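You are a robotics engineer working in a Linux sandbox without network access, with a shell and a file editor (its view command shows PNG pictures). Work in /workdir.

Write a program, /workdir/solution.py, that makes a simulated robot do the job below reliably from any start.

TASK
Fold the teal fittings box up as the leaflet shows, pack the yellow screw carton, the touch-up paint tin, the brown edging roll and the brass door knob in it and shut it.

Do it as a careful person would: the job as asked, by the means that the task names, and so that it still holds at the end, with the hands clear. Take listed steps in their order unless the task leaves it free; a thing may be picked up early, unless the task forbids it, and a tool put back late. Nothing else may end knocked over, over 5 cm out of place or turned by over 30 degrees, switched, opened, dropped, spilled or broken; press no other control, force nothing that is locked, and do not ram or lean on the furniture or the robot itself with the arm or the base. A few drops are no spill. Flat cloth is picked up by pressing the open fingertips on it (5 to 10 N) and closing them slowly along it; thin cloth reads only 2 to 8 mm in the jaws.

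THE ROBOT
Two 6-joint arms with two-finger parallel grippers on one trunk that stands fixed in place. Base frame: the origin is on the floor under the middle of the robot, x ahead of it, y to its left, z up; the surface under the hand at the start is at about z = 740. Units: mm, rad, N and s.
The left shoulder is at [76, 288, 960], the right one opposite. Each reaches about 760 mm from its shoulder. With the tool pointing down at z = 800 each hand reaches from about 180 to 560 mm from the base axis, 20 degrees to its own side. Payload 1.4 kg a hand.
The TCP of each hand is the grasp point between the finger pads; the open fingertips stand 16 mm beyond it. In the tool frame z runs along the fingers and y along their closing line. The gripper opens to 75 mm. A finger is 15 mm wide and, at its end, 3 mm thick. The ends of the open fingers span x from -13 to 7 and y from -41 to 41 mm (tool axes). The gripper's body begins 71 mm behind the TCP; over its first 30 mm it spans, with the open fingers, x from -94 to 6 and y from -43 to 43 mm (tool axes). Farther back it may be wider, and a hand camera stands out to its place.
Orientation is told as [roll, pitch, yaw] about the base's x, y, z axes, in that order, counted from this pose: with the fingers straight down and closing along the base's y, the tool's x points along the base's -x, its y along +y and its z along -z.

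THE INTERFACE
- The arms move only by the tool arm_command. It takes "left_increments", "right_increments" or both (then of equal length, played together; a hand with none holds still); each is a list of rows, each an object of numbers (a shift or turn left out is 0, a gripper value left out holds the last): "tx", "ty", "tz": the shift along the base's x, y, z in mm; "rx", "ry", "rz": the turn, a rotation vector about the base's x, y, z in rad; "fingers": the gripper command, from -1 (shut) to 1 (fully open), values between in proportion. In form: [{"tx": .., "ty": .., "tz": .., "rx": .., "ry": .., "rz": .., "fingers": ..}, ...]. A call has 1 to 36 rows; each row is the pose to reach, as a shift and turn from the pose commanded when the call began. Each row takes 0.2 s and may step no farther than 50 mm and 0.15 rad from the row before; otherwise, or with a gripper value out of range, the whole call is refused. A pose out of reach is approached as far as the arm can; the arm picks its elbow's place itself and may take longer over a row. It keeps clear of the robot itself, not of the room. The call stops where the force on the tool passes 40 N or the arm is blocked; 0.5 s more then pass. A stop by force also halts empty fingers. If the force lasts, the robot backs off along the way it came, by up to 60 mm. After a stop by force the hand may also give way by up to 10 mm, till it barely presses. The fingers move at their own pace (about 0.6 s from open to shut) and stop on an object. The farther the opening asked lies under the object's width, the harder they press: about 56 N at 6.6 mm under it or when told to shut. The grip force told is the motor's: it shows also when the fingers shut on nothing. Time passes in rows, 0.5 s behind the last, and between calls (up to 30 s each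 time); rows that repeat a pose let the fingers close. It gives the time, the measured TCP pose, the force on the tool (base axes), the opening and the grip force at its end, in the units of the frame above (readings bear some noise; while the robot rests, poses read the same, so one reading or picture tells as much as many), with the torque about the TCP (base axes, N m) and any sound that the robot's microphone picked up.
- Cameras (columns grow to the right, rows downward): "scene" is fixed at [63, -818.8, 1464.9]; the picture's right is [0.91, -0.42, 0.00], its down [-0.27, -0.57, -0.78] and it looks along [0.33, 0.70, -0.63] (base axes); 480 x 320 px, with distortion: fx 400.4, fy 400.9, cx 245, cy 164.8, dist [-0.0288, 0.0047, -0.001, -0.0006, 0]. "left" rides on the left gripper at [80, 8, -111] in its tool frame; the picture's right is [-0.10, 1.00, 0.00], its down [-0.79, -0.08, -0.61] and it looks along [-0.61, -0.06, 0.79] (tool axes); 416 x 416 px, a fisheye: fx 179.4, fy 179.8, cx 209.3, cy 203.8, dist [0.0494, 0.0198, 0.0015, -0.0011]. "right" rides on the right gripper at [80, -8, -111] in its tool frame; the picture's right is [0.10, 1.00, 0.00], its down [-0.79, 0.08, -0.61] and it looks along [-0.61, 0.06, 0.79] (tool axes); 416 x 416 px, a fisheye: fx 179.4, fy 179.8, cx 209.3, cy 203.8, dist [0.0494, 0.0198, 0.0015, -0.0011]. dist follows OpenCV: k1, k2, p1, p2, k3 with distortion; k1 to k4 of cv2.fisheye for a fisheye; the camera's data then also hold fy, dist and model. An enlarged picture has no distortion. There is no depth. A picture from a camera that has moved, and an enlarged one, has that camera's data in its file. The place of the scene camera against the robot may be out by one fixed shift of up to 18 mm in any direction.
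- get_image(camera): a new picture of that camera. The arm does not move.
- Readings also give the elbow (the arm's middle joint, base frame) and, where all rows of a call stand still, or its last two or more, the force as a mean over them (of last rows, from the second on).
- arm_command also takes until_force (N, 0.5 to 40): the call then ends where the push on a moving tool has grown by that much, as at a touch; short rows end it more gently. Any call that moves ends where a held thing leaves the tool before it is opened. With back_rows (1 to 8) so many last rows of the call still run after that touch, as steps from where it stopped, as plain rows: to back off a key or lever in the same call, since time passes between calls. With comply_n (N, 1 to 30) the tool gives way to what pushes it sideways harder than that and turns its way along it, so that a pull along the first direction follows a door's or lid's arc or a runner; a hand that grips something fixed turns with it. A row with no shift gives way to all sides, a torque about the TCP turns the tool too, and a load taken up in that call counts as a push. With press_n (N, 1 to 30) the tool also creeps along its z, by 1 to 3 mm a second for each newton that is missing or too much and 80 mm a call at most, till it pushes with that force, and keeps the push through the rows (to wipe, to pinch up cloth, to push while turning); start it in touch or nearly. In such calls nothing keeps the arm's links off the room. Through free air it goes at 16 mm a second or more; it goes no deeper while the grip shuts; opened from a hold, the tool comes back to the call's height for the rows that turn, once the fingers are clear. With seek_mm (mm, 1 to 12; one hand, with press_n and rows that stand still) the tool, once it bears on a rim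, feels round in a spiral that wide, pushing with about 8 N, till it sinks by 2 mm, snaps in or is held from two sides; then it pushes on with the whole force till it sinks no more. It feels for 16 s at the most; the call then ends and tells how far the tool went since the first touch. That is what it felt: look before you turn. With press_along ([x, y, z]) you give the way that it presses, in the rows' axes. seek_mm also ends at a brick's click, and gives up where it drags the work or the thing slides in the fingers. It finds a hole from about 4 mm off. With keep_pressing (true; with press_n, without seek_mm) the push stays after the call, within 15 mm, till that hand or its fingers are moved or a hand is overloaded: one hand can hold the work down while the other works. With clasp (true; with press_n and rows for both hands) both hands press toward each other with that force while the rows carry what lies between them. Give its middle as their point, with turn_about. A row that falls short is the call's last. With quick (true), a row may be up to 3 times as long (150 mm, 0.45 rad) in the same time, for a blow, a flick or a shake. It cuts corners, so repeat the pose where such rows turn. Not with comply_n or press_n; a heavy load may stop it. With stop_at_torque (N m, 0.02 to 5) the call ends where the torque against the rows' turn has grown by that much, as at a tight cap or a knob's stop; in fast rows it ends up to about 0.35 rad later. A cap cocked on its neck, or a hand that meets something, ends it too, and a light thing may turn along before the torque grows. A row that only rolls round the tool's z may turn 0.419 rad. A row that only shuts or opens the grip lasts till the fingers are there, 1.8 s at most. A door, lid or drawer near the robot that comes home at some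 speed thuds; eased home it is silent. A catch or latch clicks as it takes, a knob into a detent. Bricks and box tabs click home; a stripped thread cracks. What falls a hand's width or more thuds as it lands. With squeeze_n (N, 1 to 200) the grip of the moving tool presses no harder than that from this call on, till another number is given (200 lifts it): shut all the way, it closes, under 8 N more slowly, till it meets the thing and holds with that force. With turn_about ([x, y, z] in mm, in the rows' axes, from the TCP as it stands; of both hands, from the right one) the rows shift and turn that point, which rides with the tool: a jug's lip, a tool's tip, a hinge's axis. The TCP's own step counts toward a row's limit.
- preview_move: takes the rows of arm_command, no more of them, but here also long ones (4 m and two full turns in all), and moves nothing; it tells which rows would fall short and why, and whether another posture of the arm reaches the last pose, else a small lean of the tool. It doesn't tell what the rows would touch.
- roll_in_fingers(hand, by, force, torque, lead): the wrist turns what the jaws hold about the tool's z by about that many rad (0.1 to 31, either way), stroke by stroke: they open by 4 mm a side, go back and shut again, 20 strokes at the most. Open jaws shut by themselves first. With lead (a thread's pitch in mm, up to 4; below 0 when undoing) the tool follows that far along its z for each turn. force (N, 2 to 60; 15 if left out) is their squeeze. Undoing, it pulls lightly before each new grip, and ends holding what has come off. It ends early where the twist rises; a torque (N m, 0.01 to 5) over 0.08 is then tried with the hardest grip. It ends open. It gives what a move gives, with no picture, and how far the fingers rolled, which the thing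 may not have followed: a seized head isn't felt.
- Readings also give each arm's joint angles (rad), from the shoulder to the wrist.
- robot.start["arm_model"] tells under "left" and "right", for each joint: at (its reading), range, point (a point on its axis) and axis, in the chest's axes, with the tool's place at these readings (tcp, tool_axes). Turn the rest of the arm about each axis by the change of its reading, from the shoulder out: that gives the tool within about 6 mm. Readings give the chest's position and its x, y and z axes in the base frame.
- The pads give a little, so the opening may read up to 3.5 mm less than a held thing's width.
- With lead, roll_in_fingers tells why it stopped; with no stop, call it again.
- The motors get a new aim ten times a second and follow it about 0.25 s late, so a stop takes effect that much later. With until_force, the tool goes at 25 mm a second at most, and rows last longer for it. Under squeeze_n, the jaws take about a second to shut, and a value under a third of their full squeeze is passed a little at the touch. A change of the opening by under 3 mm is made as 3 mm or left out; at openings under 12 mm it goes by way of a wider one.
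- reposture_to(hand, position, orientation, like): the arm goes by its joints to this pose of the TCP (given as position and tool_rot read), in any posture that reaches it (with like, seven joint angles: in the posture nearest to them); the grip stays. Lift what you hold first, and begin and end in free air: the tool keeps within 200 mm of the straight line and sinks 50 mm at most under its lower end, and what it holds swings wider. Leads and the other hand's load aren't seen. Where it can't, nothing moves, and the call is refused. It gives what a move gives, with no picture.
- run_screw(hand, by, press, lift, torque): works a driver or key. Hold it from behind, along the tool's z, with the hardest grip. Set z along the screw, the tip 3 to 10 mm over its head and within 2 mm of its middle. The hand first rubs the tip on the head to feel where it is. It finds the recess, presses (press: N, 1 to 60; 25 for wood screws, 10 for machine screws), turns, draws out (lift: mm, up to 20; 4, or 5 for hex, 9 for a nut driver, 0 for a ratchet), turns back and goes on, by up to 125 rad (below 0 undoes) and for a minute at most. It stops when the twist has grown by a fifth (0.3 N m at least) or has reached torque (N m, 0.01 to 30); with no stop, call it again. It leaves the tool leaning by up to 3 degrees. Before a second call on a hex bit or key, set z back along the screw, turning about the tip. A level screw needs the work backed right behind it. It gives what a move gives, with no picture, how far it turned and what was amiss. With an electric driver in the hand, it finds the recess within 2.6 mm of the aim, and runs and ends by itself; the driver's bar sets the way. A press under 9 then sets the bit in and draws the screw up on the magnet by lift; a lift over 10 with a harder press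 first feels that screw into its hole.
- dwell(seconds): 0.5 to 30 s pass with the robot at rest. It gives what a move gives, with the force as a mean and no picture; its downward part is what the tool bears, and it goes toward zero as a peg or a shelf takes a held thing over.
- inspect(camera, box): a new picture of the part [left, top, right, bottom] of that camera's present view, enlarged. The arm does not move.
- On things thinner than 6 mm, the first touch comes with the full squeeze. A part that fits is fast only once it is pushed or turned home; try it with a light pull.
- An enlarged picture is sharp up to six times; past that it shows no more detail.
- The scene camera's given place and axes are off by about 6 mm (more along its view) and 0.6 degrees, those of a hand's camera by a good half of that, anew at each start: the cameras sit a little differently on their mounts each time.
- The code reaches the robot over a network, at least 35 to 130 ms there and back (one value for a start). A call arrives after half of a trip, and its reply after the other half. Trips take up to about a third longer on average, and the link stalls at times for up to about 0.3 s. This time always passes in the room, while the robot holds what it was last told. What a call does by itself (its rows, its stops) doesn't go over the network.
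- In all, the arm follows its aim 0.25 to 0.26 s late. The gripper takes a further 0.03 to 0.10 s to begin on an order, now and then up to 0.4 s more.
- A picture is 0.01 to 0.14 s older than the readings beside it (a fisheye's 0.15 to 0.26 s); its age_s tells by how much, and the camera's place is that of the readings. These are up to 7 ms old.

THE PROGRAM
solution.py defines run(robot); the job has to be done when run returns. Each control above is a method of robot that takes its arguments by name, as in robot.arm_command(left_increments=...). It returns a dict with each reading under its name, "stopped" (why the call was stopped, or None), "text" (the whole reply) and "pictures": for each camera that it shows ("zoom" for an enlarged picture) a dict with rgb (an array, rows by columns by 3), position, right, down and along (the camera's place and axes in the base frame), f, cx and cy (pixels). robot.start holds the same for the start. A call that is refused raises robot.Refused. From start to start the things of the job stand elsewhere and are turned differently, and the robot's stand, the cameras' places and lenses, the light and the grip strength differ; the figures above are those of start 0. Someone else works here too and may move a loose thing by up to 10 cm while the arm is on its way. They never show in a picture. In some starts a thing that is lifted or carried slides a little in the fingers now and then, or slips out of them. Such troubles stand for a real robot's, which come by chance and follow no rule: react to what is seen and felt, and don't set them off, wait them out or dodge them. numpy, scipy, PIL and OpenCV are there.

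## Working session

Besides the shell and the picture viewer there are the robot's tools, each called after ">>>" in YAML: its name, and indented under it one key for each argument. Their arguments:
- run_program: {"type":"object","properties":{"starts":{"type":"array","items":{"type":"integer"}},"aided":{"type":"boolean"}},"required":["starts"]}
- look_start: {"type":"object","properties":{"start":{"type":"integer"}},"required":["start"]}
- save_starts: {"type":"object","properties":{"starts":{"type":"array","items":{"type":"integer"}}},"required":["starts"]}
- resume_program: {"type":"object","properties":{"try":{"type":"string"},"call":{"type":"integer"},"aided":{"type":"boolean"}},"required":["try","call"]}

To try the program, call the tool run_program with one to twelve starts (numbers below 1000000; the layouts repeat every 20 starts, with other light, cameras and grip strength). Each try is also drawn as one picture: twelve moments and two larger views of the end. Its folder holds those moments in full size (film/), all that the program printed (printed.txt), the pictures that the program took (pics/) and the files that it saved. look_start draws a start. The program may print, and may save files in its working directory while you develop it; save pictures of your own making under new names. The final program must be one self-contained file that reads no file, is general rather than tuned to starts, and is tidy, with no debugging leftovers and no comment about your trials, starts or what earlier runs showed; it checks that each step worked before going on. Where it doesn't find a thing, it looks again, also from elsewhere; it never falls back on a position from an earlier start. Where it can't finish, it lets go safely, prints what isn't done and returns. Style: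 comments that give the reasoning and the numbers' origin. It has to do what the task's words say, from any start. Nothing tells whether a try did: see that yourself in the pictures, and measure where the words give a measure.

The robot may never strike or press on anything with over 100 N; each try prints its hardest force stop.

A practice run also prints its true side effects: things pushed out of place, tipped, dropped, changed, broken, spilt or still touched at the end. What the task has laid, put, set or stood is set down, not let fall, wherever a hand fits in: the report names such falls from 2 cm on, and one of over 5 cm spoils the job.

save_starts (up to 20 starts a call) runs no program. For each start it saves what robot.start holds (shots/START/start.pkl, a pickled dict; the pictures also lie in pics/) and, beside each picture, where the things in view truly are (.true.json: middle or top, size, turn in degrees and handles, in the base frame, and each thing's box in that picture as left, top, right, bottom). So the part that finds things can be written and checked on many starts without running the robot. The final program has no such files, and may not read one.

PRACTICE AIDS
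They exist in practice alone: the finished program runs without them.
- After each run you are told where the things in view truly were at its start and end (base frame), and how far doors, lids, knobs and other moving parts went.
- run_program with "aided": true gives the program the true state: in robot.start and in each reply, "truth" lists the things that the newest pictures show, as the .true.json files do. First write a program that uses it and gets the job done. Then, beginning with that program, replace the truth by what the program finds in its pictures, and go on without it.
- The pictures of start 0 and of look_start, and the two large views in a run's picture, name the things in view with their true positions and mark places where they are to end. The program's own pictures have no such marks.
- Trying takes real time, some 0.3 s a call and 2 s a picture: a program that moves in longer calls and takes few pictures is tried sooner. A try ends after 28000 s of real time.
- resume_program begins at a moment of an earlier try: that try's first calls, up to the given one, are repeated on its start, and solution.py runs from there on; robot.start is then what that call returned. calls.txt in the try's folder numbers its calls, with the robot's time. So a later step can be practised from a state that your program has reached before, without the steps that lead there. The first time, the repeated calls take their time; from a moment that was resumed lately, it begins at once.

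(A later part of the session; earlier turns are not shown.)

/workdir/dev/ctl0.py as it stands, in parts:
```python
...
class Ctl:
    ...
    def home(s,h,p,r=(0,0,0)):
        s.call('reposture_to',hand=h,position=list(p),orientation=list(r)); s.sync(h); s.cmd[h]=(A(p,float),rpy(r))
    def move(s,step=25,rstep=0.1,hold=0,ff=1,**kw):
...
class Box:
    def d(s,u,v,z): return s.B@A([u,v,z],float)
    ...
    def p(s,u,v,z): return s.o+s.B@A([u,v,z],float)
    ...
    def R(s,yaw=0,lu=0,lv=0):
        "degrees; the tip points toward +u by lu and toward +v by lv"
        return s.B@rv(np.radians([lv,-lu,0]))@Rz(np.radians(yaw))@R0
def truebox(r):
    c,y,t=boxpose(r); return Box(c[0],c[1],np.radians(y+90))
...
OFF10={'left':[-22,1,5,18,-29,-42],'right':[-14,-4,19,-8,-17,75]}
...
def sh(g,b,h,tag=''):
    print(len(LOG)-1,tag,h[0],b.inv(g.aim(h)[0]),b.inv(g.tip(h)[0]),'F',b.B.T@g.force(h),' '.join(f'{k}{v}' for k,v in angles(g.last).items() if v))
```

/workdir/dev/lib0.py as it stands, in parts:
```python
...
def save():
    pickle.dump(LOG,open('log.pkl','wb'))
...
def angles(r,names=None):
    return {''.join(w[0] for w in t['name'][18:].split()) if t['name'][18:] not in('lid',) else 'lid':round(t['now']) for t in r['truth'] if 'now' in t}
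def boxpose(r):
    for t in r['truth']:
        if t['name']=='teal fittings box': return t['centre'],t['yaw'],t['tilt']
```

```bash
cd /workdir
cat > dev/e4.py <<'E'
def run(robot):
    g=Ctl(robot,OFF10); g.scene=robot.start['pictures']['scene']; b=truebox(robot.start)
    try:
        g.home('left',[330,150,900]); g.home('right',[330,-250,900])
        for h,o,m,tries in(('right','left',-1,((7,15),(11,15),(11,30))),('left','right',1,((9,30),(14,15)))):
            RH=b.R(0,15,20*m); RR=b.R(0,0 if h=='right' else 8,0)
            def go(*W,**k):
                g.move(**{h:[(b.p(-20,m*w[0],w[1]),RR,-1,b.d(0,-m*w[2],w[3]) if len(w)>2 else (0,0,0)) for w in W]},**k)
            g.move(**{o:[(b.p(-20,-20*m,60),RH,-1)],h:[(b.p(-20,160*m,60),RR,-1)]})
            g.move(**{o:[(b.p(-20,-20*m,10),RH,None),(b.p(-20,-20*m,3),RH,None,b.d(0,4*m,-25))]},step=8)
            for F,st in tries:
                go((160,20),(154,-2,0,-2),step=8)
                go((147,-2,3,-2),(147,-2,F,-1),step=3); sh(g,b,h,F)
                go((141,26,F*0.9,0),step=st); sh(g,b,h,st)
                go((141,30),(160,30),step=12); sh(g,b,h,'free')
                print(boxpose(g.last))
                if angles(g.last).get(h[0]+'s',0)>8: break
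            else: continue
            RR=b.R(0,0 if h=='right' else 8,-35*m)
            go((165,15),(160,0),(135,0),step=6); sh(g,b,h,'under')
            for a in(60,90,110,130):
                arc=lambda T:[(96.5+36*np.cos(t)+4*np.sin(t),1.5+36*np.sin(t)-4*np.cos(t)) for t in np.radians(T)]
                go(*arc(np.arange(10,a+1,10)),step=8); sh(g,b,h,a)
                go(*arc(np.arange(a,9,-10)),step=8); sh(g,b,h,'back')
            go((160,20),(160,70)); print(boxpose(g.last))
            g.move(**{o:[(b.p(-20,-20*m,3),RH,None),(b.p(-20,-20*m,70),RH,None)]},step=15)
            b=truebox(g.last)
    finally: save()
E
cat dev/lib0.py dev/ctl0.py dev/e4.py > solution.py; python3 dev/dry.py 10
```

```text
dry ok 26 calls 33 s
```

>>> run_program:
  starts: [10]
  aided: true

```text
start 10: the program ran to its end; ended at 48 s after 26 calls; force stops 0; side effects: spares is still touched; picture: runs/012_start10/film.png
truly, at the start (base frame, mm): teal fittings box middle [431.0, -42.0, 741.0], turned -97.0 degrees; yellow screw carton middle [265.0, 130.0, 752.0], turned -71.0 degrees; teal fittings box inside top [432.0, -42.0, 743.0], turned -97.0 degrees; touch-up paint tin middle [520.0, 223.0, 755.0], turned 151.0 degrees; brown edging roll middle [305.0, -261.0, 751.0], turned -140.0 degrees; brass door knob middle [456.0, -322.0, 753.0], turned -138.0 degrees; teal fittings box left front ear middle [345.0, 91.0, 742.0], turned to 0.0 degrees (shut 90.0, open 0.0); teal fittings box right front ear middle [314.0, -149.0, 741.0], turned to -0.0 degrees (shut 90.0, open 0.0); teal fittings box right side middle [415.0, -162.0, 741.0], turned to 0.0 degrees (shut 90.0, open 0.0); teal fittings box wall top middle [304.0, -26.0, 741.0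], turned to -0.0 degrees (shut 90.0, open 0.0); teal fittings box inner wall middle [277.0, -22.0, 741.0], turned to -0.0 degrees (shut 90.0, open 0.0); teal fittings box front wall middle [331.0, -29.0, 741.0], turned to -0.0 degrees (shut 90.0, open 0.0); teal fittings box left side middle [446.0, 78.0, 741.0], turned to 0.0 degrees (shut 90.0, open 0.0); teal fittings box right back ear middle [515.0, -174.0, 742.0], turned to 0.0 degrees (shut 90.0, open 0.0); teal fittings box left back ear middle [545.0, 65.0, 741.0], turned to 0.0 degrees (shut 90.0, open 0.0); teal fittings box back wall middle [531.0, -55.0, 741.0], turned to -0.0 degrees (shut 90.0, open 0.0)
truly, at the end (base frame, mm): teal fittings box middle [425.0, -8.0, 741.0], turned -99.0 degrees; yellow screw carton middle [263.0, 141.0, 752.0], turned -76.0 degrees; teal fittings box inside top [426.0, -8.0, 743.0], turned -99.0 degrees; touch-up paint tin middle [520.0, 223.0, 755.0], turned 151.0 degrees; brown edging roll middle [305.0, -261.0, 751.0], turned -140.0 degrees; brass door knob middle [456.0, -322.0, 753.0], turned -138.0 degrees; teal fittings box left side middle [444.0, 111.0, 741.0], turned to 0.0 degrees (shut 90.0, open 0.0); teal fittings box right side middle [406.0, -127.0, 742.0], turned to 0.7 degrees (shut 90.0, open 0.0); teal fittings box left front ear middle [342.0, 127.0, 742.0], turned to 0.1 degrees (shut 90.0, open 0.0); teal fittings box right front ear middle [305.0, -111.0, 742.0], turned to -0.0 degrees (shut 90.0, open 0.0); teal fittings box front wall middle [325.0, 8.0, 742.0], turned to 0.2 degrees (shut 90.0, open 0.0); teal fittings box left back ear middle [543.0, 95.0, 742.0], turned to 0.2 degrees (shut 90.0, open 0.0); teal fittings box right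 back ear middle [505.0, -143.0, 742.0], turned to 0.1 degrees (shut 90.0, open 0.0); teal fittings box back wall middle [524.0, -24.0, 741.0], turned to 0.1 degrees (shut 90.0, open 0.0); teal fittings box wall top middle [298.0, 12.0, 742.0], turned to 0.1 degrees (shut 90.0, open 0.0); teal fittings box inner wall middle [272.0, 16.0, 742.0], turned to 0.0 degrees (shut 90.0, open 0.0)
truly, parts that move: teal fittings box left front ear turns from 90 (shut) to 0 (open) degrees: 0 at the start, 0 to 0.1 on the way, 0.1 at the end; teal fittings box right front ear turns from 90 (shut) to 0 (open) degrees: -0 at the start, -0 to -0 on the way, -0 at the end; teal fittings box right side turns from 90 (shut) to 0 (open) degrees: 0 at the start, 0 to 0.9 on the way, 0.7 at the end; teal fittings box wall top turns from 90 (shut) to 0 (open) degrees: -0 at the start, -0 to 0.1 on the way, 0.1 at the end; teal fittings box inner wall turns from 90 (shut) to 0 (open) degrees: -0 at the start, -0 to -0 on the way, 0 at the end; teal fittings box front wall turns from 90 (shut) to 0 (open) degrees: -0 at the start, -0 to 0.2 on the way, 0.2 at the end; teal fittings box left side turns from 90 (shut) to 0 (open) degrees: 0 at the start, 0 to 0.2 on the way, 0 at the end; teal fittings box right back ear turns from 90 (shut) to 0 (open) degrees: 0 at the start, 0 to 0.1 on the way, 0.1 at the end
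6 7 r [ -20. -147.   -2.] [ -24.8 -142.6   -1.7] F [ 1.   6.2 -1.8] 
7 15 r [ -20. -141.   26.] [ -16.2 -112.3   33.9] F [ 0.2  1.2 -1.2] 
8 free r [ -20. -160.   30.] [ -22.3 -160.    29.2] F [ 0.4 -0.1  0.6] 
([431.0, -42.0, 741.0], -97.0, 0)
10 11 r [ -20. -147.   -2.] [ -24.6 -141.7   -2.1] F [ 0.8 10.  -0.9] 
11 15 r [ -20. -141.   26.] [-20.4 -98.2  35.8] F [0.8 1.6 1.4] 
12 free r [ -20. -160.   30.] [ -20.9 -160.6   28.4] F [0.1 0.  0.6] 
([431.0, -42.0, 741.0], -97.0, 0)
14 11 r [ -20. -147.   -2.] [ -22.6 -141.4   -0.8] F [ 0.6 10.1 -2.2] 
15 30 r [ -20. -141.   26.] [-23.6 -98.5  36.6] F [1.2 1.6 1.8] rs1
16 free r [ -20. -160.   30.] [ -21.7 -160.4   28.5] F [0.2 0.  0.3] rs1
([431.0, -42.0, 741.0], -97.0, 0)
20 9 l [-20. 147.  -2.] [-24.1 102.4   5.8] F [ 0.7 -1.3 -0.3] rs1
21 30 l [-20. 141.  26.] [-23.4  99.6  31. ] F [ 0.1 -0.7  1. ] rs1
22 free l [-20. 160.  30.] [-21.2 158.7  28.7] F [-0.1  0.3  0.9] rs1
([425.0, -8.0, 741.0], -99.0, 0)
24 14 l [-20. 147.  -2.] [-30.7  74.8  10.9] F [ 1.1 -1.3  0.3] rs1
25 15 l [-20. 141.  26.] [-24.9  70.6  41.1] F [ 0.3 -0.3  0.1] rs1
26 free l [-20. 160.  30.] [-22.6 159.8  28.2] F [0.1 0.2 1.2] rs1
([425.0, -8.0, 741.0], -99.0, 0)
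```

```bash
cd /workdir; ls dev runs; wc -l dev/*.py
```

```text
dev:
D.pkl
a.png
b.png
ctl0.py
dry.py
e1.py
e2.py
e3.py
e4.py
geo.py
kin0.py
lg.py
lib0.py
m_left.png
m_right.png
m_scene.png
mont.py
summ.py
t1.py
t2.py
t3.py
t4.py
t5.py
t6.py
t7.py
t8.py
t9.py
vis0.py

runs:
002_start1
003_start2
004_start5
005_start5
006_start10
006_start6
007_start10
008_start10
009_start10
010_start10
011_start10
012_start10
   97 dev/ctl0.py
   39 dev/dry.py
   23 dev/e1.py
   17 dev/e2.py
   26 dev/e3.py
   28 dev/e4.py
   24 dev/geo.py
   21 dev/kin0.py
    7 dev/lg.py
  110 dev/lib0.py
   14 dev/mont.py
   17 dev/summ.py
   20 dev/t1.py
   19 dev/t2.py
   24 dev/t3.py
   18 dev/t4.py
   20 dev/t5.py
   19 dev/t6.py
   37 dev/t7.py
   33 dev/t8.py
   16 dev/t9.py
   50 dev/vis0.py
  679 total
```

```bash
cd /workdir; cat dev/lib0.py dev/ctl0.py dev/e4.py
```

```text
import numpy as np, pickle, cv2
from scipy.spatial.transform import Rotation as Rot
R0=np.diag([-1.,1,-1])
def rv(v): return Rot.from_rotvec(v).as_matrix()
def logR(R): return Rot.from_matrix(R).as_rotvec()
def rpy(r): return Rot.from_euler('xyz',r).as_matrix()@R0
LOG=[]
class Rig:
    def __init__(s,robot):
        s.r=robot; s.last=robot.start
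        s.cmd={h:[s.pose(h)[0],s.pose(h)[1] if robot.start['t']>0 else R0.copy()] for h in('left','right')}
        LOG.append(('start',{}, {k:v for k,v in robot.start.items()},None))
    def call(s,name,**kw):
        r=getattr(s.r,name)(**kw)
        if 'left_position' in r: s.last=r
        LOG.append((name,kw,r,{h:[c[0].copy(),c[1].copy()] for h,c in s.cmd.items()}))
        return r
    def pose(s,h): return np.array(s.last[h+'_position']),rpy(s.last[h+'_tool_rot'])
    def move(s,step=30,rstep=0.12,hold=0,**kw):
        """left=/right=: list of (p,R,fingers) commanded waypoints, same count"""
        hs=[h for h in('left','right') if h in kw]
        W={h:kw.pop(h) for h in hs}
        rows={h:[] for h in hs}; prev={h:tuple(s.cmd[h]) for h in hs}
        for i in range(len(W[hs[0]])):
            n=1
            for h in hs:
                p,R,f=W[h][i]
                n=max(n,int(np.ceil(np.linalg.norm(p-prev[h][0])/step)),int(np.ceil(np.linalg.norm(logR(R@prev[h][1].T))/rstep)))
            for h in hs:
                p,R,f=W[h][i]; p=np.array(p,float); w=logR(R@prev[h][1].T)
                for k in range(1,n+1):
                    rows[h].append((prev[h][0]+(p-prev[h][0])*k/n, rv(w*k/n)@prev[h][1], f))
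                prev[h]=(p,R)
        for h in hs: rows[h]+=[rows[h][-1]]*hold
        N=len(rows[hs[0]])
        for a in range(0,N,36):
            args={}
            for h in hs:
                L=[]
                for p,R,f in rows[h][a:a+36]:
                    d=p-s.cmd[h][0]; w=logR(R@s.cmd[h][1].T)
                    row=dict(zip(('tx','ty','tz','rx','ry','rz'),map(float,[*d,*w])))
                    if f is not None: row['fingers']=float(f)
                    L.append(row)
                args[h+'_increments']=L
                s.cmd[h]=[p.copy(),R.copy()]
            r=s.call('arm_command',**args,**kw)
            if r['stopped']:
                print('STOP',r['stopped'])
                for h in hs: s.cmd[h]=list(s.pose(h))
                break
        return r
def save():
    pickle.dump(LOG,open('log.pkl','wb'))
np.set_printoptions(precision=1,suppress=True,linewidth=200)
# ---- kinematics (both arms written as the right one; the left's readings are mirrored)
SY={'left':300.,'right':-300.}
QLO=np.array([-2.58309,-1.53589,0.03491,-1.53589,0.03491,-2.05949]);QHI=np.array([3.01942,2.05949,3.05433,1.53589,3.10669,2.05949])
def Rx(a): c,s=np.cos(a),np.sin(a); return np.array([[1,0,0],[0,c,-s],[0,s,c]])
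def Ry(a): c,s=np.cos(a),np.sin(a); return np.array([[c,0,s],[0,1,0],[-s,0,c]])
def Rz(a): c,s=np.cos(a),np.sin(a); return np.array([[c,-s,0],[s,c,0],[0,0,1]])
def chain(h,q):
    m=1 if h=='right' else -1
    A=Rz(m*q[0]); p0=np.array([60,SY[h],960.]); p1=p0+A@[20,0,0]
    B=A@Ry(q[1]); p2=p1+B@[0,0,264]
    C=B@Ry(q[2]-np.pi/2); p3=p2+C@[245,0,60]
    D=C@Ry(q[3]-np.pi/2); p4=p3+D@[0,0,-74]
    E=D@Rx(-m*(q[4]-np.pi/2)); F=E@Rz(-m*q[5])
    p=p4+F@[-44,0,-166.3]
    return p,F@R0,[p0,p1,p2,p3,p4,p4],[m*A[:,2],A[:,1],A[:,1],A[:,1],-m*D[:,0],-m*E[:,2]]
def fk(h,q): return chain(h,q)[:2]
def jac(h,q):
    p,R,P,A=chain(h,q)
    return np.array([np.r_[np.cross(a,p-o),a] for o,a in zip(P,A)]).T
def ik(h,p,R):
    m=1 if h=='right' else -1
    F=R@R0; W=p-F@[-44,0,-166.3]-[60,SY[h],960]
    a=np.arctan2(W[1],W[0]); L=Rz(-a)@F
    th=np.arctan2(L[0,2],L[2,2]); b=np.arcsin(np.clip(-L[1,2],-1,1)); c=np.arctan2(L[1,0],L[1,1])
    x=np.hypot(W[0],W[1])-20+74*np.sin(th); z=W[2]+74*np.cos(th)
    l1,l2=264,np.hypot(245,60); d=np.hypot(x,z)
    k=(l1*l1+d*d-l2*l2)/(2*l1*d)
    if abs(k)>1: return None
    q2=np.arctan2(x,z)-np.arccos(k)
    q3=np.arctan2(x-l1*np.sin(q2),z-l1*np.cos(q2))-q2+np.arctan2(60,245)
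    return np.array([m*a,q2,q3,th-q2-q3+np.pi,np.pi/2-m*b,-m*c])
def margin(h,p,R):
    q=ik(h,p,R)
    return -9 if q is None else min((q-QLO).min(),(QHI-q).min())
def joints(r,h): return np.array(r[h+'_joint angles'])[[0,1,3,4,5,6]]
def project(c,P):
    d=np.asarray(P,float)-c['position']; x,y,z=d@c['right'],d@c['down'],d@c['along']
    k=c.get('dist')
    if c.get('model')=='fisheye':
        r=np.hypot(x,y)+1e-9; t=np.arctan2(r,z); t2=t*t
        s=t*(1+t2*(k[0]+t2*(k[1]+t2*(k[2]+t2*k[3]))))/r; a,b=x*s,y*s
    else:
        z=np.maximum(z,1e-3); a,b=x/z,y/z
        if k is not None:
            r2=a*a+b*b; s=1+r2*(k[0]+r2*(k[1]+r2*k[4]))
            a,b=a*s+2*k[2]*a*b+k[3]*(r2+2*a*a),b*s+k[2]*(r2+2*b*b)+2*k[3]*a*b
    return np.stack([c['cx']+c['f']*a,c['cy']+c.get('fy',c['f'])*b],-1)
def zoom(g,P,w=150,cam='scene'):
    c=g.scene; x,y=project(c,P)
    return g.call('inspect',camera='scene',box=[int(x-w/2),int(y-w/3),int(x+w/2),int(y+w/3)])
def angles(r,names=None):
    return {''.join(w[0] for w in t['name'][18:].split()) if t['name'][18:] not in('lid',) else 'lid':round(t['now']) for t in r['truth'] if 'now' in t}
def boxpose(r):
    for t in r['truth']:
        if t['name']=='teal fittings box': return t['centre'],t['yaw'],t['tilt']
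A=np.array
FRIC=A([3.8,16,9.5,11.5,9.5,8])/1000
TIP=A([0,0,16.]);KP=A([80,80,80,20,10,10.])
def tipjac(h,q):
    p,R,P,X=chain(h,q); p=p+R@TIP
    return A([np.cross(a,p-o) for o,a in zip(P,X)]).T/1000
class Ctl:
    def __init__(s,robot,off):
        s.r=robot; s.last=robot.start; s.off={h:A(o)/1000 for h,o in off.items()}
        s.cmd={};s.F={};s.des={};s.dir={};s.bias={};s.scene=None
        for h in SY: s.sync(h)
        LOG.append(('start',{},dict(robot.start),None))
    def q(s,h): return ik(h,A(s.last[h+'_position']),rpy(s.last[h+'_tool_rot']))
    def sync(s,h):
        s.des[h]=s.q(h); s.cmd[h]=fk(h,s.des[h]); s.dir[h]=np.zeros(6); s.bias[h]=np.zeros(6); s.F[h]=np.zeros(3)
    def call(s,name,**kw):
        r=getattr(s.r,name)(**kw)
        if 'left_position' in r: s.last=r
        LOG.append((name,kw,r,dict(s.cmd)))
        return r
    def tip(s,h,q=None):
        p,R=fk(h,(s.q(h) if q is None else q)+s.off[h]); return p+R@TIP,R
    def aim(s,h): return s.tip(h,s.des[h])
    def home(s,h,p,r=(0,0,0)):
        s.call('reposture_to',hand=h,position=list(p),orientation=list(r)); s.sync(h); s.cmd[h]=(A(p,float),rpy(r))
    def move(s,step=25,rstep=0.1,hold=0,ff=1,**kw):
        hs=[h for h in SY if h in kw]; W={h:kw.pop(h) for h in hs}
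        rows={h:[] for h in hs}; prev={h:s.aim(h) for h in hs}
        for i in range(len(W[hs[0]])):
            n=1
            for h in hs:
                p,R,f,*F=W[h][i]; F=A(F[0],float) if F else np.zeros(3)
                n=max(n,int(np.ceil(np.linalg.norm(F-s.F[h])/3)),int(np.ceil(np.linalg.norm(p-prev[h][0])/step)),int(np.ceil(np.linalg.norm(logR(R@prev[h][1].T))/rstep)))
            for h in hs:
                p,R,f,*F=W[h][i]; F=A(F[0],float) if F else np.zeros(3); p=A(p,float); w=logR(R@prev[h][1].T)
                for k in range(1,n+1):
                    Rk=rv(w*k/n)@prev[h][1]; pk=prev[h][0]+(p-prev[h][0])*k/n
                    q=ik(h,pk-Rk@TIP,Rk)
                    if q is None or min((q-s.off[h]-QLO).min(),(QHI-q+s.off[h]).min())<0.02: raise Exception(f'reach {h} {pk} {q}')
                    q=q-s.off[h]
                    s.dir[h]=np.clip(s.dir[h]+(q-s.des[h])/0.0015,-1,1); s.des[h]=q
                    Fk=s.F[h]+(F-s.F[h])*k/n
                    rows[h].append((*fk(h,q+ff*FRIC*s.dir[h]+s.bias[h]+tipjac(h,q).T@Fk/KP),f))
                prev[h]=(p,R); s.F[h]=F
        for h in hs: rows[h]+=[rows[h][-1]]*hold
        return s.send(rows,**kw)
    def send(s,rows,**kw):
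        hs=list(rows)
        for a in range(0,len(rows[hs[0]]),36):
            args={}
            for h in hs:
                L=[]
                for p,R,f in rows[h][a:a+36]:
                    row=dict(zip(('tx','ty','tz','rx','ry','rz'),map(float,[*(p-s.cmd[h][0]),*logR(R@s.cmd[h][1].T)])))
                    if f is not None: row['fingers']=float(f)
                    L.append(row)
                args[h+'_increments']=L; s.cmd[h]=(p,R)
            r=s.call('arm_command',**args,**kw)
            odd=[l for l in r['text'].split('\n') if not l.startswith(('t:','left_','right_','chest','left joints','right joints'))]
            if odd: print('   !!',odd)
            if r['stopped']:
                for h in hs: s.sync(h)
                break
        return r
    def settle(s,h,tol=0.8,n=4):
        for _ in range(n):
            e=s.des[h]-s.q(h)
            if np.linalg.norm(s.tip(h)[0]-s.aim(h)[0])<tol: break
            qc=ik(h,*s.cmd[h]); want=np.where(abs(e)>0.001,np.sign(e),s.dir[h])
            qc=qc+np.where(abs(e)>0.001,e,0)+FRIC*(want-s.dir[h])*0.85
            s.dir[h]=want; s.bias[h]=np.clip(qc-s.des[h]-FRIC*want,-0.02,0.02)
            s.send({h:[(*fk(h,qc),None)]})
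    def force(s,h,known=1):
        "force that the tip exerts, from the joints' deflection"
        q=s.q(h); e=ik(h,*s.cmd[h])-q-known*FRIC*s.dir[h]; J=tipjac(h,q); w=1/(FRIC*KP+0.03)
        return np.linalg.lstsq(J.T*w[:,None],KP*e*w,rcond=None)[0]
class Box:
    def d(s,u,v,z): return s.B@A([u,v,z],float)
    def __init__(s,x,y,a): s.o=A([x,y,740.]); s.B=Rz(a)
    def p(s,u,v,z): return s.o+s.B@A([u,v,z],float)
    def inv(s,p): return s.B.T@(p-s.o)
    def R(s,yaw=0,lu=0,lv=0):
        "degrees; the tip points toward +u by lu and toward +v by lv"
        return s.B@rv(np.radians([lv,-lu,0]))@Rz(np.radians(yaw))@R0
def truebox(r):
    c,y,t=boxpose(r); return Box(c[0],c[1],np.radians(y+90))
def show(g,b,h,tag=''):
    print(len(LOG)-1,tag,h[0],'aim',b.inv(g.aim(h)[0]),'is',b.inv(g.tip(h)[0]),'F',b.B.T@g.last[h+'_contact_force'],{k:v for k,v in angles(g.last).items() if v},boxpose(g.last))
OFF10={'left':[-22,1,5,18,-29,-42],'right':[-14,-4,19,-8,-17,75]}
def hzoom(g,h,P=None,w=70):
    c=g.hcam[h] if hasattr(g,'hcam') and h in g.hcam else None
    m=1 if h=='left' else -1
    cam=dict(position=A([80,8*m,-111.]),right=A([-0.1*m,1,0]),down=A([-0.79,-0.08*m,-0.61]),along=A([-0.61,-0.06*m,0.79]),f=179.4,cx=208,cy=208,model='fisheye',dist=[0.05,0.02,0,0])
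    x,y=project(cam,TIP if P is None else P)
    return g.call('inspect',camera=h,box=[int(x-w/2),int(y-w/2),int(x+w/2),int(y+w/2)])
def sh(g,b,h,tag=''):
    print(len(LOG)-1,tag,h[0],b.inv(g.aim(h)[0]),b.inv(g.tip(h)[0]),'F',b.B.T@g.force(h),' '.join(f'{k}{v}' for k,v in angles(g.last).items() if v))
def run(robot):
    g=Ctl(robot,OFF10); g.scene=robot.start['pictures']['scene']; b=truebox(robot.start)
    try:
        g.home('left',[330,150,900]); g.home('right',[330,-250,900])
        for h,o,m,tries in(('right','left',-1,((7,15),(11,15),(11,30))),('left','right',1,((9,30),(14,15)))):
            RH=b.R(0,15,20*m); RR=b.R(0,0 if h=='right' else 8,0)
            def go(*W,**k):
                g.move(**{h:[(b.p(-20,m*w[0],w[1]),RR,-1,b.d(0,-m*w[2],w[3]) if len(w)>2 else (0,0,0)) for w in W]},**k)
            g.move(**{o:[(b.p(-20,-20*m,60),RH,-1)],h:[(b.p(-20,160*m,60),RR,-1)]})
            g.move(**{o:[(b.p(-20,-20*m,10),RH,None),(b.p(-20,-20*m,3),RH,None,b.d(0,4*m,-25))]},step=8)
            for F,st in tries:
                go((160,20),(154,-2,0,-2),step=8)
                go((147,-2,3,-2),(147,-2,F,-1),step=3); sh(g,b,h,F)
                go((141,26,F*0.9,0),step=st); sh(g,b,h,st)
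                go((141,30),(160,30),step=12); sh(g,b,h,'free')
                print(boxpose(g.last))
                if angles(g.last).get(h[0]+'s',0)>8: break
            else: continue
            RR=b.R(0,0 if h=='right' else 8,-35*m)
            go((165,15),(160,0),(135,0),step=6); sh(g,b,h,'under')
            for a in(60,90,110,130):
                arc=lambda T:[(96.5+36*np.cos(t)+4*np.sin(t),1.5+36*np.sin(t)-4*np.cos(t)) for t in np.radians(T)]
                go(*arc(np.arange(10,a+1,10)),step=8); sh(g,b,h,a)
                go(*arc(np.arange(a,9,-10)),step=8); sh(g,b,h,'back')
            go((160,20),(160,70)); print(boxpose(g.last))
            g.move(**{o:[(b.p(-20,-20*m,3),RH,None),(b.p(-20,-20*m,70),RH,None)]},step=15)
            b=truebox(g.last)
    finally: save()
```

View /workdir/start0/pics/000_scene.png

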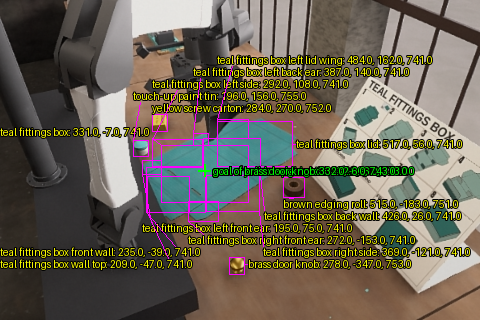

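```bash
cd /workdir; cat dev/vis0.py dev/t7.py dev/dry.py dev/mont.py dev/lg.py; ls runs/012_start10 runs/012_start10/pics start0 start0/pics shots/10 shots/10/pics; cat runs/012_start10/printed.txt
```

```text
from scipy.ndimage import map_coordinates
HALF=[(-178.7,0),(-178.7,37),(-181.3,38),(-181.3,70),(-178.7,71),(-178.7,91.2),(-133.9,93.5),None,(-133.9,99.5),(-133.9,133),(-116,142.8),(-73.2,142.8),None,(-73.2,144.6),(73.2,144.6),None,(73.2,142.8),(108,142.8),(127.2,132.5),(127.2,100),None,
      (132.3,99.5),(140.4,111.5),(155.3,123.4),(173,131.7),(244,132.3),(259.5,92),None,(268,88),(306,76),(306,0)]
def outline_samples(step=5):
    P=[];N=[]
    for a,b in zip(HALF,HALF[1:]):
        if a is None or b is None: continue
        a,b=np.array(a,float),np.array(b,float);l=np.linalg.norm(b-a)
        if l<8: continue
        t=(b-a)/l
        for s in np.linspace(3,l-3,max(1,int((l-6)/step)+1)):
            for m in(1,-1):
                P.append((a+t*s)*[1,m]);N.append(np.array([-t[1],t[0]])*[1,m])
    return np.c_[np.array(P),np.zeros(len(P))],np.c_[np.array(N),np.zeros(len(P))]
def camframe(c): return np.array(c['position'],float),np.c_[c['right'],c['down'],c['along']]
def withpose(c,p,R): return dict(c,position=p,right=R[:,0],down=R[:,1],along=R[:,2])
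def orth(R):
    U,_,V=np.linalg.svd(R);return U@V
def tealness(rgb):
    f=rgb.astype(np.float32); return f[...,1]-f[...,0]
def fit_cam(c,box,its=(14,10,6,4,3,3),dbg=False):
    """camera pose against the flat blank at box=(x,y,angle)"""
    P,N=outline_samples(); B=Rz(box[2]); P=P@B.T+[box[0],box[1],743.0]; N=N@B.T
    T=tealness(c['rgb']); rgb=c['rgb'].astype(np.float32); Br=rgb.sum(2)
    p,R=camframe(c);R=orth(R); p0,Rr=p.copy(),R.copy(); H,W=T.shape
    for w in its:
        cc=withpose(c,p,R)
        Q=P.copy(); Q[:,2]-=1.1*(((p-P)*N).sum(1)>0)
        x=project(cc,Q); t=project(cc,Q+np.cross([0,0,1],N))-x; n=np.c_[t[:,1],-t[:,0]]; n/=np.linalg.norm(n,axis=1)[:,None]+1e-9
        n*=np.sign(((project(cc,Q+N)-x)*n).sum(1))[:,None]
        s=np.arange(-w-2.5,w+2.51,0.25); X=x[:,None]+s[None,:,None]*n[:,None]
        pr=map_coordinates(T,[X[...,1],X[...,0]],order=1,mode='constant')
        k=10; ins,out=pr[:,:-2*k],pr[:,2*k:]
        score=(pr[:,k-4:-k-4]-pr[:,k+4:-k+4])*((ins>25)&(out<-15))
        i=score.argmax(1); ar=np.arange(len(i)); ok=score[ar,i]>25
        win=np.stack([pr[ar,i+j] for j in range(2*k+1)],1); hi,lo=win[:,:2].mean(1),win[:,-2:].mean(1)
        fr=((win-lo[:,None])/(hi-lo+1e-6)[:,None]).mean(1)
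        d=s[i+k]+(fr-0.5)*(2*k+1)*0.25
        J=np.zeros((len(x),6))
        for j in range(6):
            e=np.zeros(6);e[j]=1 if j<3 else 0.003
            J[:,j]=((project(withpose(c,p+e[:3],rv(e[3:])@R),Q)-x)*n).sum(1)/e[j]
        dx=np.zeros(6); Pr=np.diag([1/15**2]*3+[1/0.08**2]*3); e0=np.r_[p-p0,logR(R@Rr.T)]
        for _ in range(8):
            r=d-J@dx; wt=ok/(1+(r/max(0.4,w/6))**2)/0.5**2
            Hs=J.T@(J*wt[:,None])+Pr
            dx=np.linalg.solve(Hs,J.T@(wt*d)-Pr@e0)
        p=p+dx[:3];R=rv(dx[3:])@R
    r=d-J@dx
    return p,R,dict(n=ok.sum(),rms=np.sqrt(np.median(r[ok]**2)) if ok.any() else 9,cov=np.linalg.inv(Hs),x=x,d=d,nn=n,ok=ok,r=r,P=P,N=N,scale=((project(cc,Q+N)-x)*n).sum(1))
import sys,json;sys.path.insert(0,'dev')
from lib0 import *
from scipy.optimize import least_squares
np.set_printoptions(precision=1)
D=pickle.load(open('dev/D.pkl','rb'))
def grav(h,q):
    p,R,P,A=chain(h,q)
    pts=[(P[1]+P[2])/2,(P[2]+P[3])/2,P[3]*0.3+P[4]*0.7,P[4],p+R@[-44,0,-100]]
    ms=[1.24,0.85,0.46,0.35,0.7];first=[1,2,3,4,5]
    return np.array([sum(m*np.cross(x-P[j],[0,0,-9.81])@A[j] for x,m,f in zip(pts,ms,first) if f>=j) for j in range(6)])/1000
def model(d,x,mode):
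    q=d['q']+x[:6]/1000; k=15
    tau=grav(d['h'],d['q'])
    if 'g' in mode: q=q+np.r_[0,x[k:k+5]]*tau/1000;k+=5
    if 'b' in mode: q=q+x[k:k+6]*np.sign(d['dq'])/1000;k+=6
    if 's' in mode: q=q+np.r_[0,0,0,x[k:k+3]]*np.tanh(tau/0.05)/1000;k+=3
    if 'c' in mode: q=q+x[k:k+6]*(d['q']-[.5,.6,1.6,.8,1.57,0])/1000;k+=6
    p,R=fk(d['h'],q)
    pc=p+R@(d['mp']+x[6:9]);Rc=R@rv(x[9:12]/1000)@d['mR']
    B=Rz(x[14]/1000); o=np.array([400,0,0])
    return B@(pc-o)+o+[x[12],x[13],0],B@Rc
for run in('006_start6','006_start10'):
 for h in SY:
  S=[d for d in D if d['run']==run and d['h']==h and d['n']>60]
  for mode in('','g','b','s','c','gb','gs','gc'):
    n=15+5*('g' in mode)+6*('b' in mode)+3*('s' in mode)+6*('c' in mode)
    sd=np.r_[[50]*6,[2]*3,[6]*3,.3,.3,5,[30]*(n-15)]
    def res(x,raw=False):
        o=[]
        for d in S:
            p,R=model(d,x,mode);e=np.r_[p-d['p'],logR(R@d['R'].T)]
            if raw: 
                t=fk(h,d['q'])[1]@-d['mp']; o.append(np.r_[e[:3]+np.cross(e[3:],t),e[3:]*57.3])
            else: o.append(np.linalg.cholesky(np.linalg.inv(d['cov']+np.diag([.3**2]*3+[.001**2]*3))).T@e)
        return np.array(o) if raw else np.r_[np.concatenate(o),x/sd]
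    f=least_squares(res,np.zeros(n),max_nfev=8)
    print(run[4:],h,mode.ljust(2),'cost %.0f'%(2*f.cost),'rms',np.round(res(f.x,True).std(0),2).tolist(),'off',f.x[:6].round(),'mnt',f.x[6:9],f.x[15:])
"""dry run of solution.py on an ideal robot: python3 dev/dry.py START|RUNDIR:CALL"""
import sys,pickle,json,runpy,io,contextlib,os,numpy as np
sys.path.insert(0,'dev')
from lib0 import *
a=sys.argv[1]
if ':' in a:
    d,i=a.split(':'); L=pickle.load(open(f'runs/{d}/log.pkl','rb')); st=dict(L[0][2]); 
    for e in L[:int(i)+1]:
        if 'left_position' in e[2]: st.update({k:v for k,v in e[2].items() if k!='pictures'})
else:
    st=pickle.load(open(f'shots/{a}/start.pkl','rb'))
    st['truth']=json.load(open(f'shots/{a}/pics/000_scene.true.json'))['things']
class Fake:
    class Refused(Exception): pass
    def __init__(s): s.start=st; s.s=dict(st,text='',stopped=None); s.c={h:(np.array(st[h+'_position']),rpy(st[h+'_tool_rot'])) for h in SY}; s.n=0
    def rep(s):
        s.n+=1
        for h in SY:
            s.s[h+'_position']=list(s.c[h][0]); s.s[h+'_tool_rot']=list(Rot.from_matrix(s.c[h][1]@R0).as_euler('xyz'))
        return dict(s.s)
    def reposture_to(s,hand,position,orientation,**k): s.c[hand]=(np.array(position,float),rpy(orientation)); return s.rep()
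    def arm_command(s,**k):
        for h in SY:
            rows=k.get(h+'_increments')
            if not rows: continue
            assert len(rows)<=36
            p0,Ra=s.c[h]; pp,Rp=p0,Ra
            for r in rows:
                p=p0+[r.get('t'+x,0) for x in 'xyz']; R=rv([r.get('r'+x,0) for x in 'xyz'])@Ra
                if np.linalg.norm(p-pp)>50 or np.linalg.norm(logR(R@Rp.T))>0.15: print('STEP too long',s.n,h,file=sys.stderr)
                if margin(h,p,R)<0: print('CMD out of reach',s.n,h,p,ik(h,p,R),file=sys.stderr)
                pp,Rp=p,R
            s.c[h]=(p,R); s.s['t']+=0.2*len(rows)
        return s.rep()
    def __getattr__(s,n): return lambda **k: s.rep()
f=Fake()
src=os.path.abspath('solution.py'); os.chdir('/tmp')
with contextlib.redirect_stdout(io.StringIO()): runpy.run_path(src)['run'](f)
print('dry ok',f.n,'calls',round(f.s['t']),'s')
import sys,glob,cv2,numpy as np
run=sorted(glob.glob('runs/*'))[-1] if sys.argv[1]=='-' else sys.argv[1]
pat=sys.argv[2] if len(sys.argv)>2 else 'zoom'
fs=[f for f in sorted(glob.glob(run+'/pics/*.png')) if any(p in f for p in pat.split(',')) and '/000_' not in f]
sl=eval('slice('+sys.argv[3]+')') if len(sys.argv)>3 else slice(None)
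fs=fs[sl]
cols=int(sys.argv[4]) if len(sys.argv)>4 else min(3,len(fs))
ims=[]
for f in fs:
    im=cv2.imread(f)
    if im.shape[0]!=320 and any('zoom' in x and cv2.imread(x).shape[0]==320 for x in fs): im=np.hstack([cv2.resize(im,(320,320)),np.zeros((320,160,3),np.uint8)])
    cv2.putText(im,f.split('/')[-1][:-4],(4,16),0,0.5,(0,255,255),1);ims.append(im)
while len(ims)%cols: ims.append(ims[0]*0)
cv2.imwrite('dev/a.png',np.vstack([np.hstack(ims[i:i+cols]) for i in range(0,len(ims),cols)]))
import pickle,sys,numpy as np
L=pickle.load(open(sys.argv[1]+'/log.pkl','rb'))
std=('t:','left_','right_','chest','left joints','right joints')
for i in map(int,sys.argv[2:]):
    n,kw,r,c=L[i]
    print('---',i,n,{k:(v if not k.endswith('increments') else (len(v),{a:round(b,2) for a,b in v[-1].items()})) for k,v in kw.items()})
    print('\n'.join(l for l in r['text'].split('\n') if not l.startswith('chest') and 'moment' not in l and 'gripper' not in l and 'elbow' not in l))
runs/012_start10:
calls.txt
film
film.png
log.pkl
pics
printed.txt
solution.py

runs/012_start10/pics:
000_left.json
000_left.png
000_right.json
000_right.png
000_scene.json
000_scene.png

shots/10:
pics
start.pkl

shots/10/pics:
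000_left.json
000_left.png
000_left.true.json
000_right.json
000_right.png
000_right.true.json
000_scene.json
000_scene.png
000_scene.true.json

start0:
pics

start0/pics:
000_left.json
000_left.png
000_right.json
000_right.png
000_scene.json
000_scene.png
6 7 r [ -20. -147.   -2.] [ -24.8 -142.6   -1.7] F [ 1.   6.2 -1.8] 
7 15 r [ -20. -141.   26.] [ -16.2 -112.3   33.9] F [ 0.2  1.2 -1.2] 
8 free r [ -20. -160.   30.] [ -22.3 -160.    29.2] F [ 0.4 -0.1  0.6] 
([431.0, -42.0, 741.0], -97.0, 0)
10 11 r [ -20. -147.   -2.] [ -24.6 -141.7   -2.1] F [ 0.8 10.  -0.9] 
11 15 r [ -20. -141.   26.] [-20.4 -98.2  35.8] F [0.8 1.6 1.4] 
12 free r [ -20. -160.   30.] [ -20.9 -160.6   28.4] F [0.1 0.  0.6] 
([431.0, -42.0, 741.0], -97.0, 0)
14 11 r [ -20. -147.   -2.] [ -22.6 -141.4   -0.8] F [ 0.6 10.1 -2.2] 
15 30 r [ -20. -141.   26.] [-23.6 -98.5  36.6] F [1.2 1.6 1.8] rs1
16 free r [ -20. -160.   30.] [ -21.7 -160.4   28.5] F [0.2 0.  0.3] rs1
([431.0, -42.0, 741.0], -97.0, 0)
20 9 l [-20. 147.  -2.] [-24.1 102.4   5.8] F [ 0.7 -1.3 -0.3] rs1
21 30 l [-20. 141.  26.] [-23.4  99.6  31. ] F [ 0.1 -0.7  1. ] rs1
22 free l [-20. 160.  30.] [-21.2 158.7  28.7] F [-0.1  0.3  0.9] rs1
([425.0, -8.0, 741.0], -99.0, 0)
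24 14 l [-20. 147.  -2.] [-30.7  74.8  10.9] F [ 1.1 -1.3  0.3] rs1
25 15 l [-20. 141.  26.] [-24.9  70.6  41.1] F [ 0.3 -0.3  0.1] rs1
26 free l [-20. 160.  30.] [-22.6 159.8  28.2] F [0.1 0.2 1.2] rs1
([425.0, -8.0, 741.0], -99.0, 0)
```

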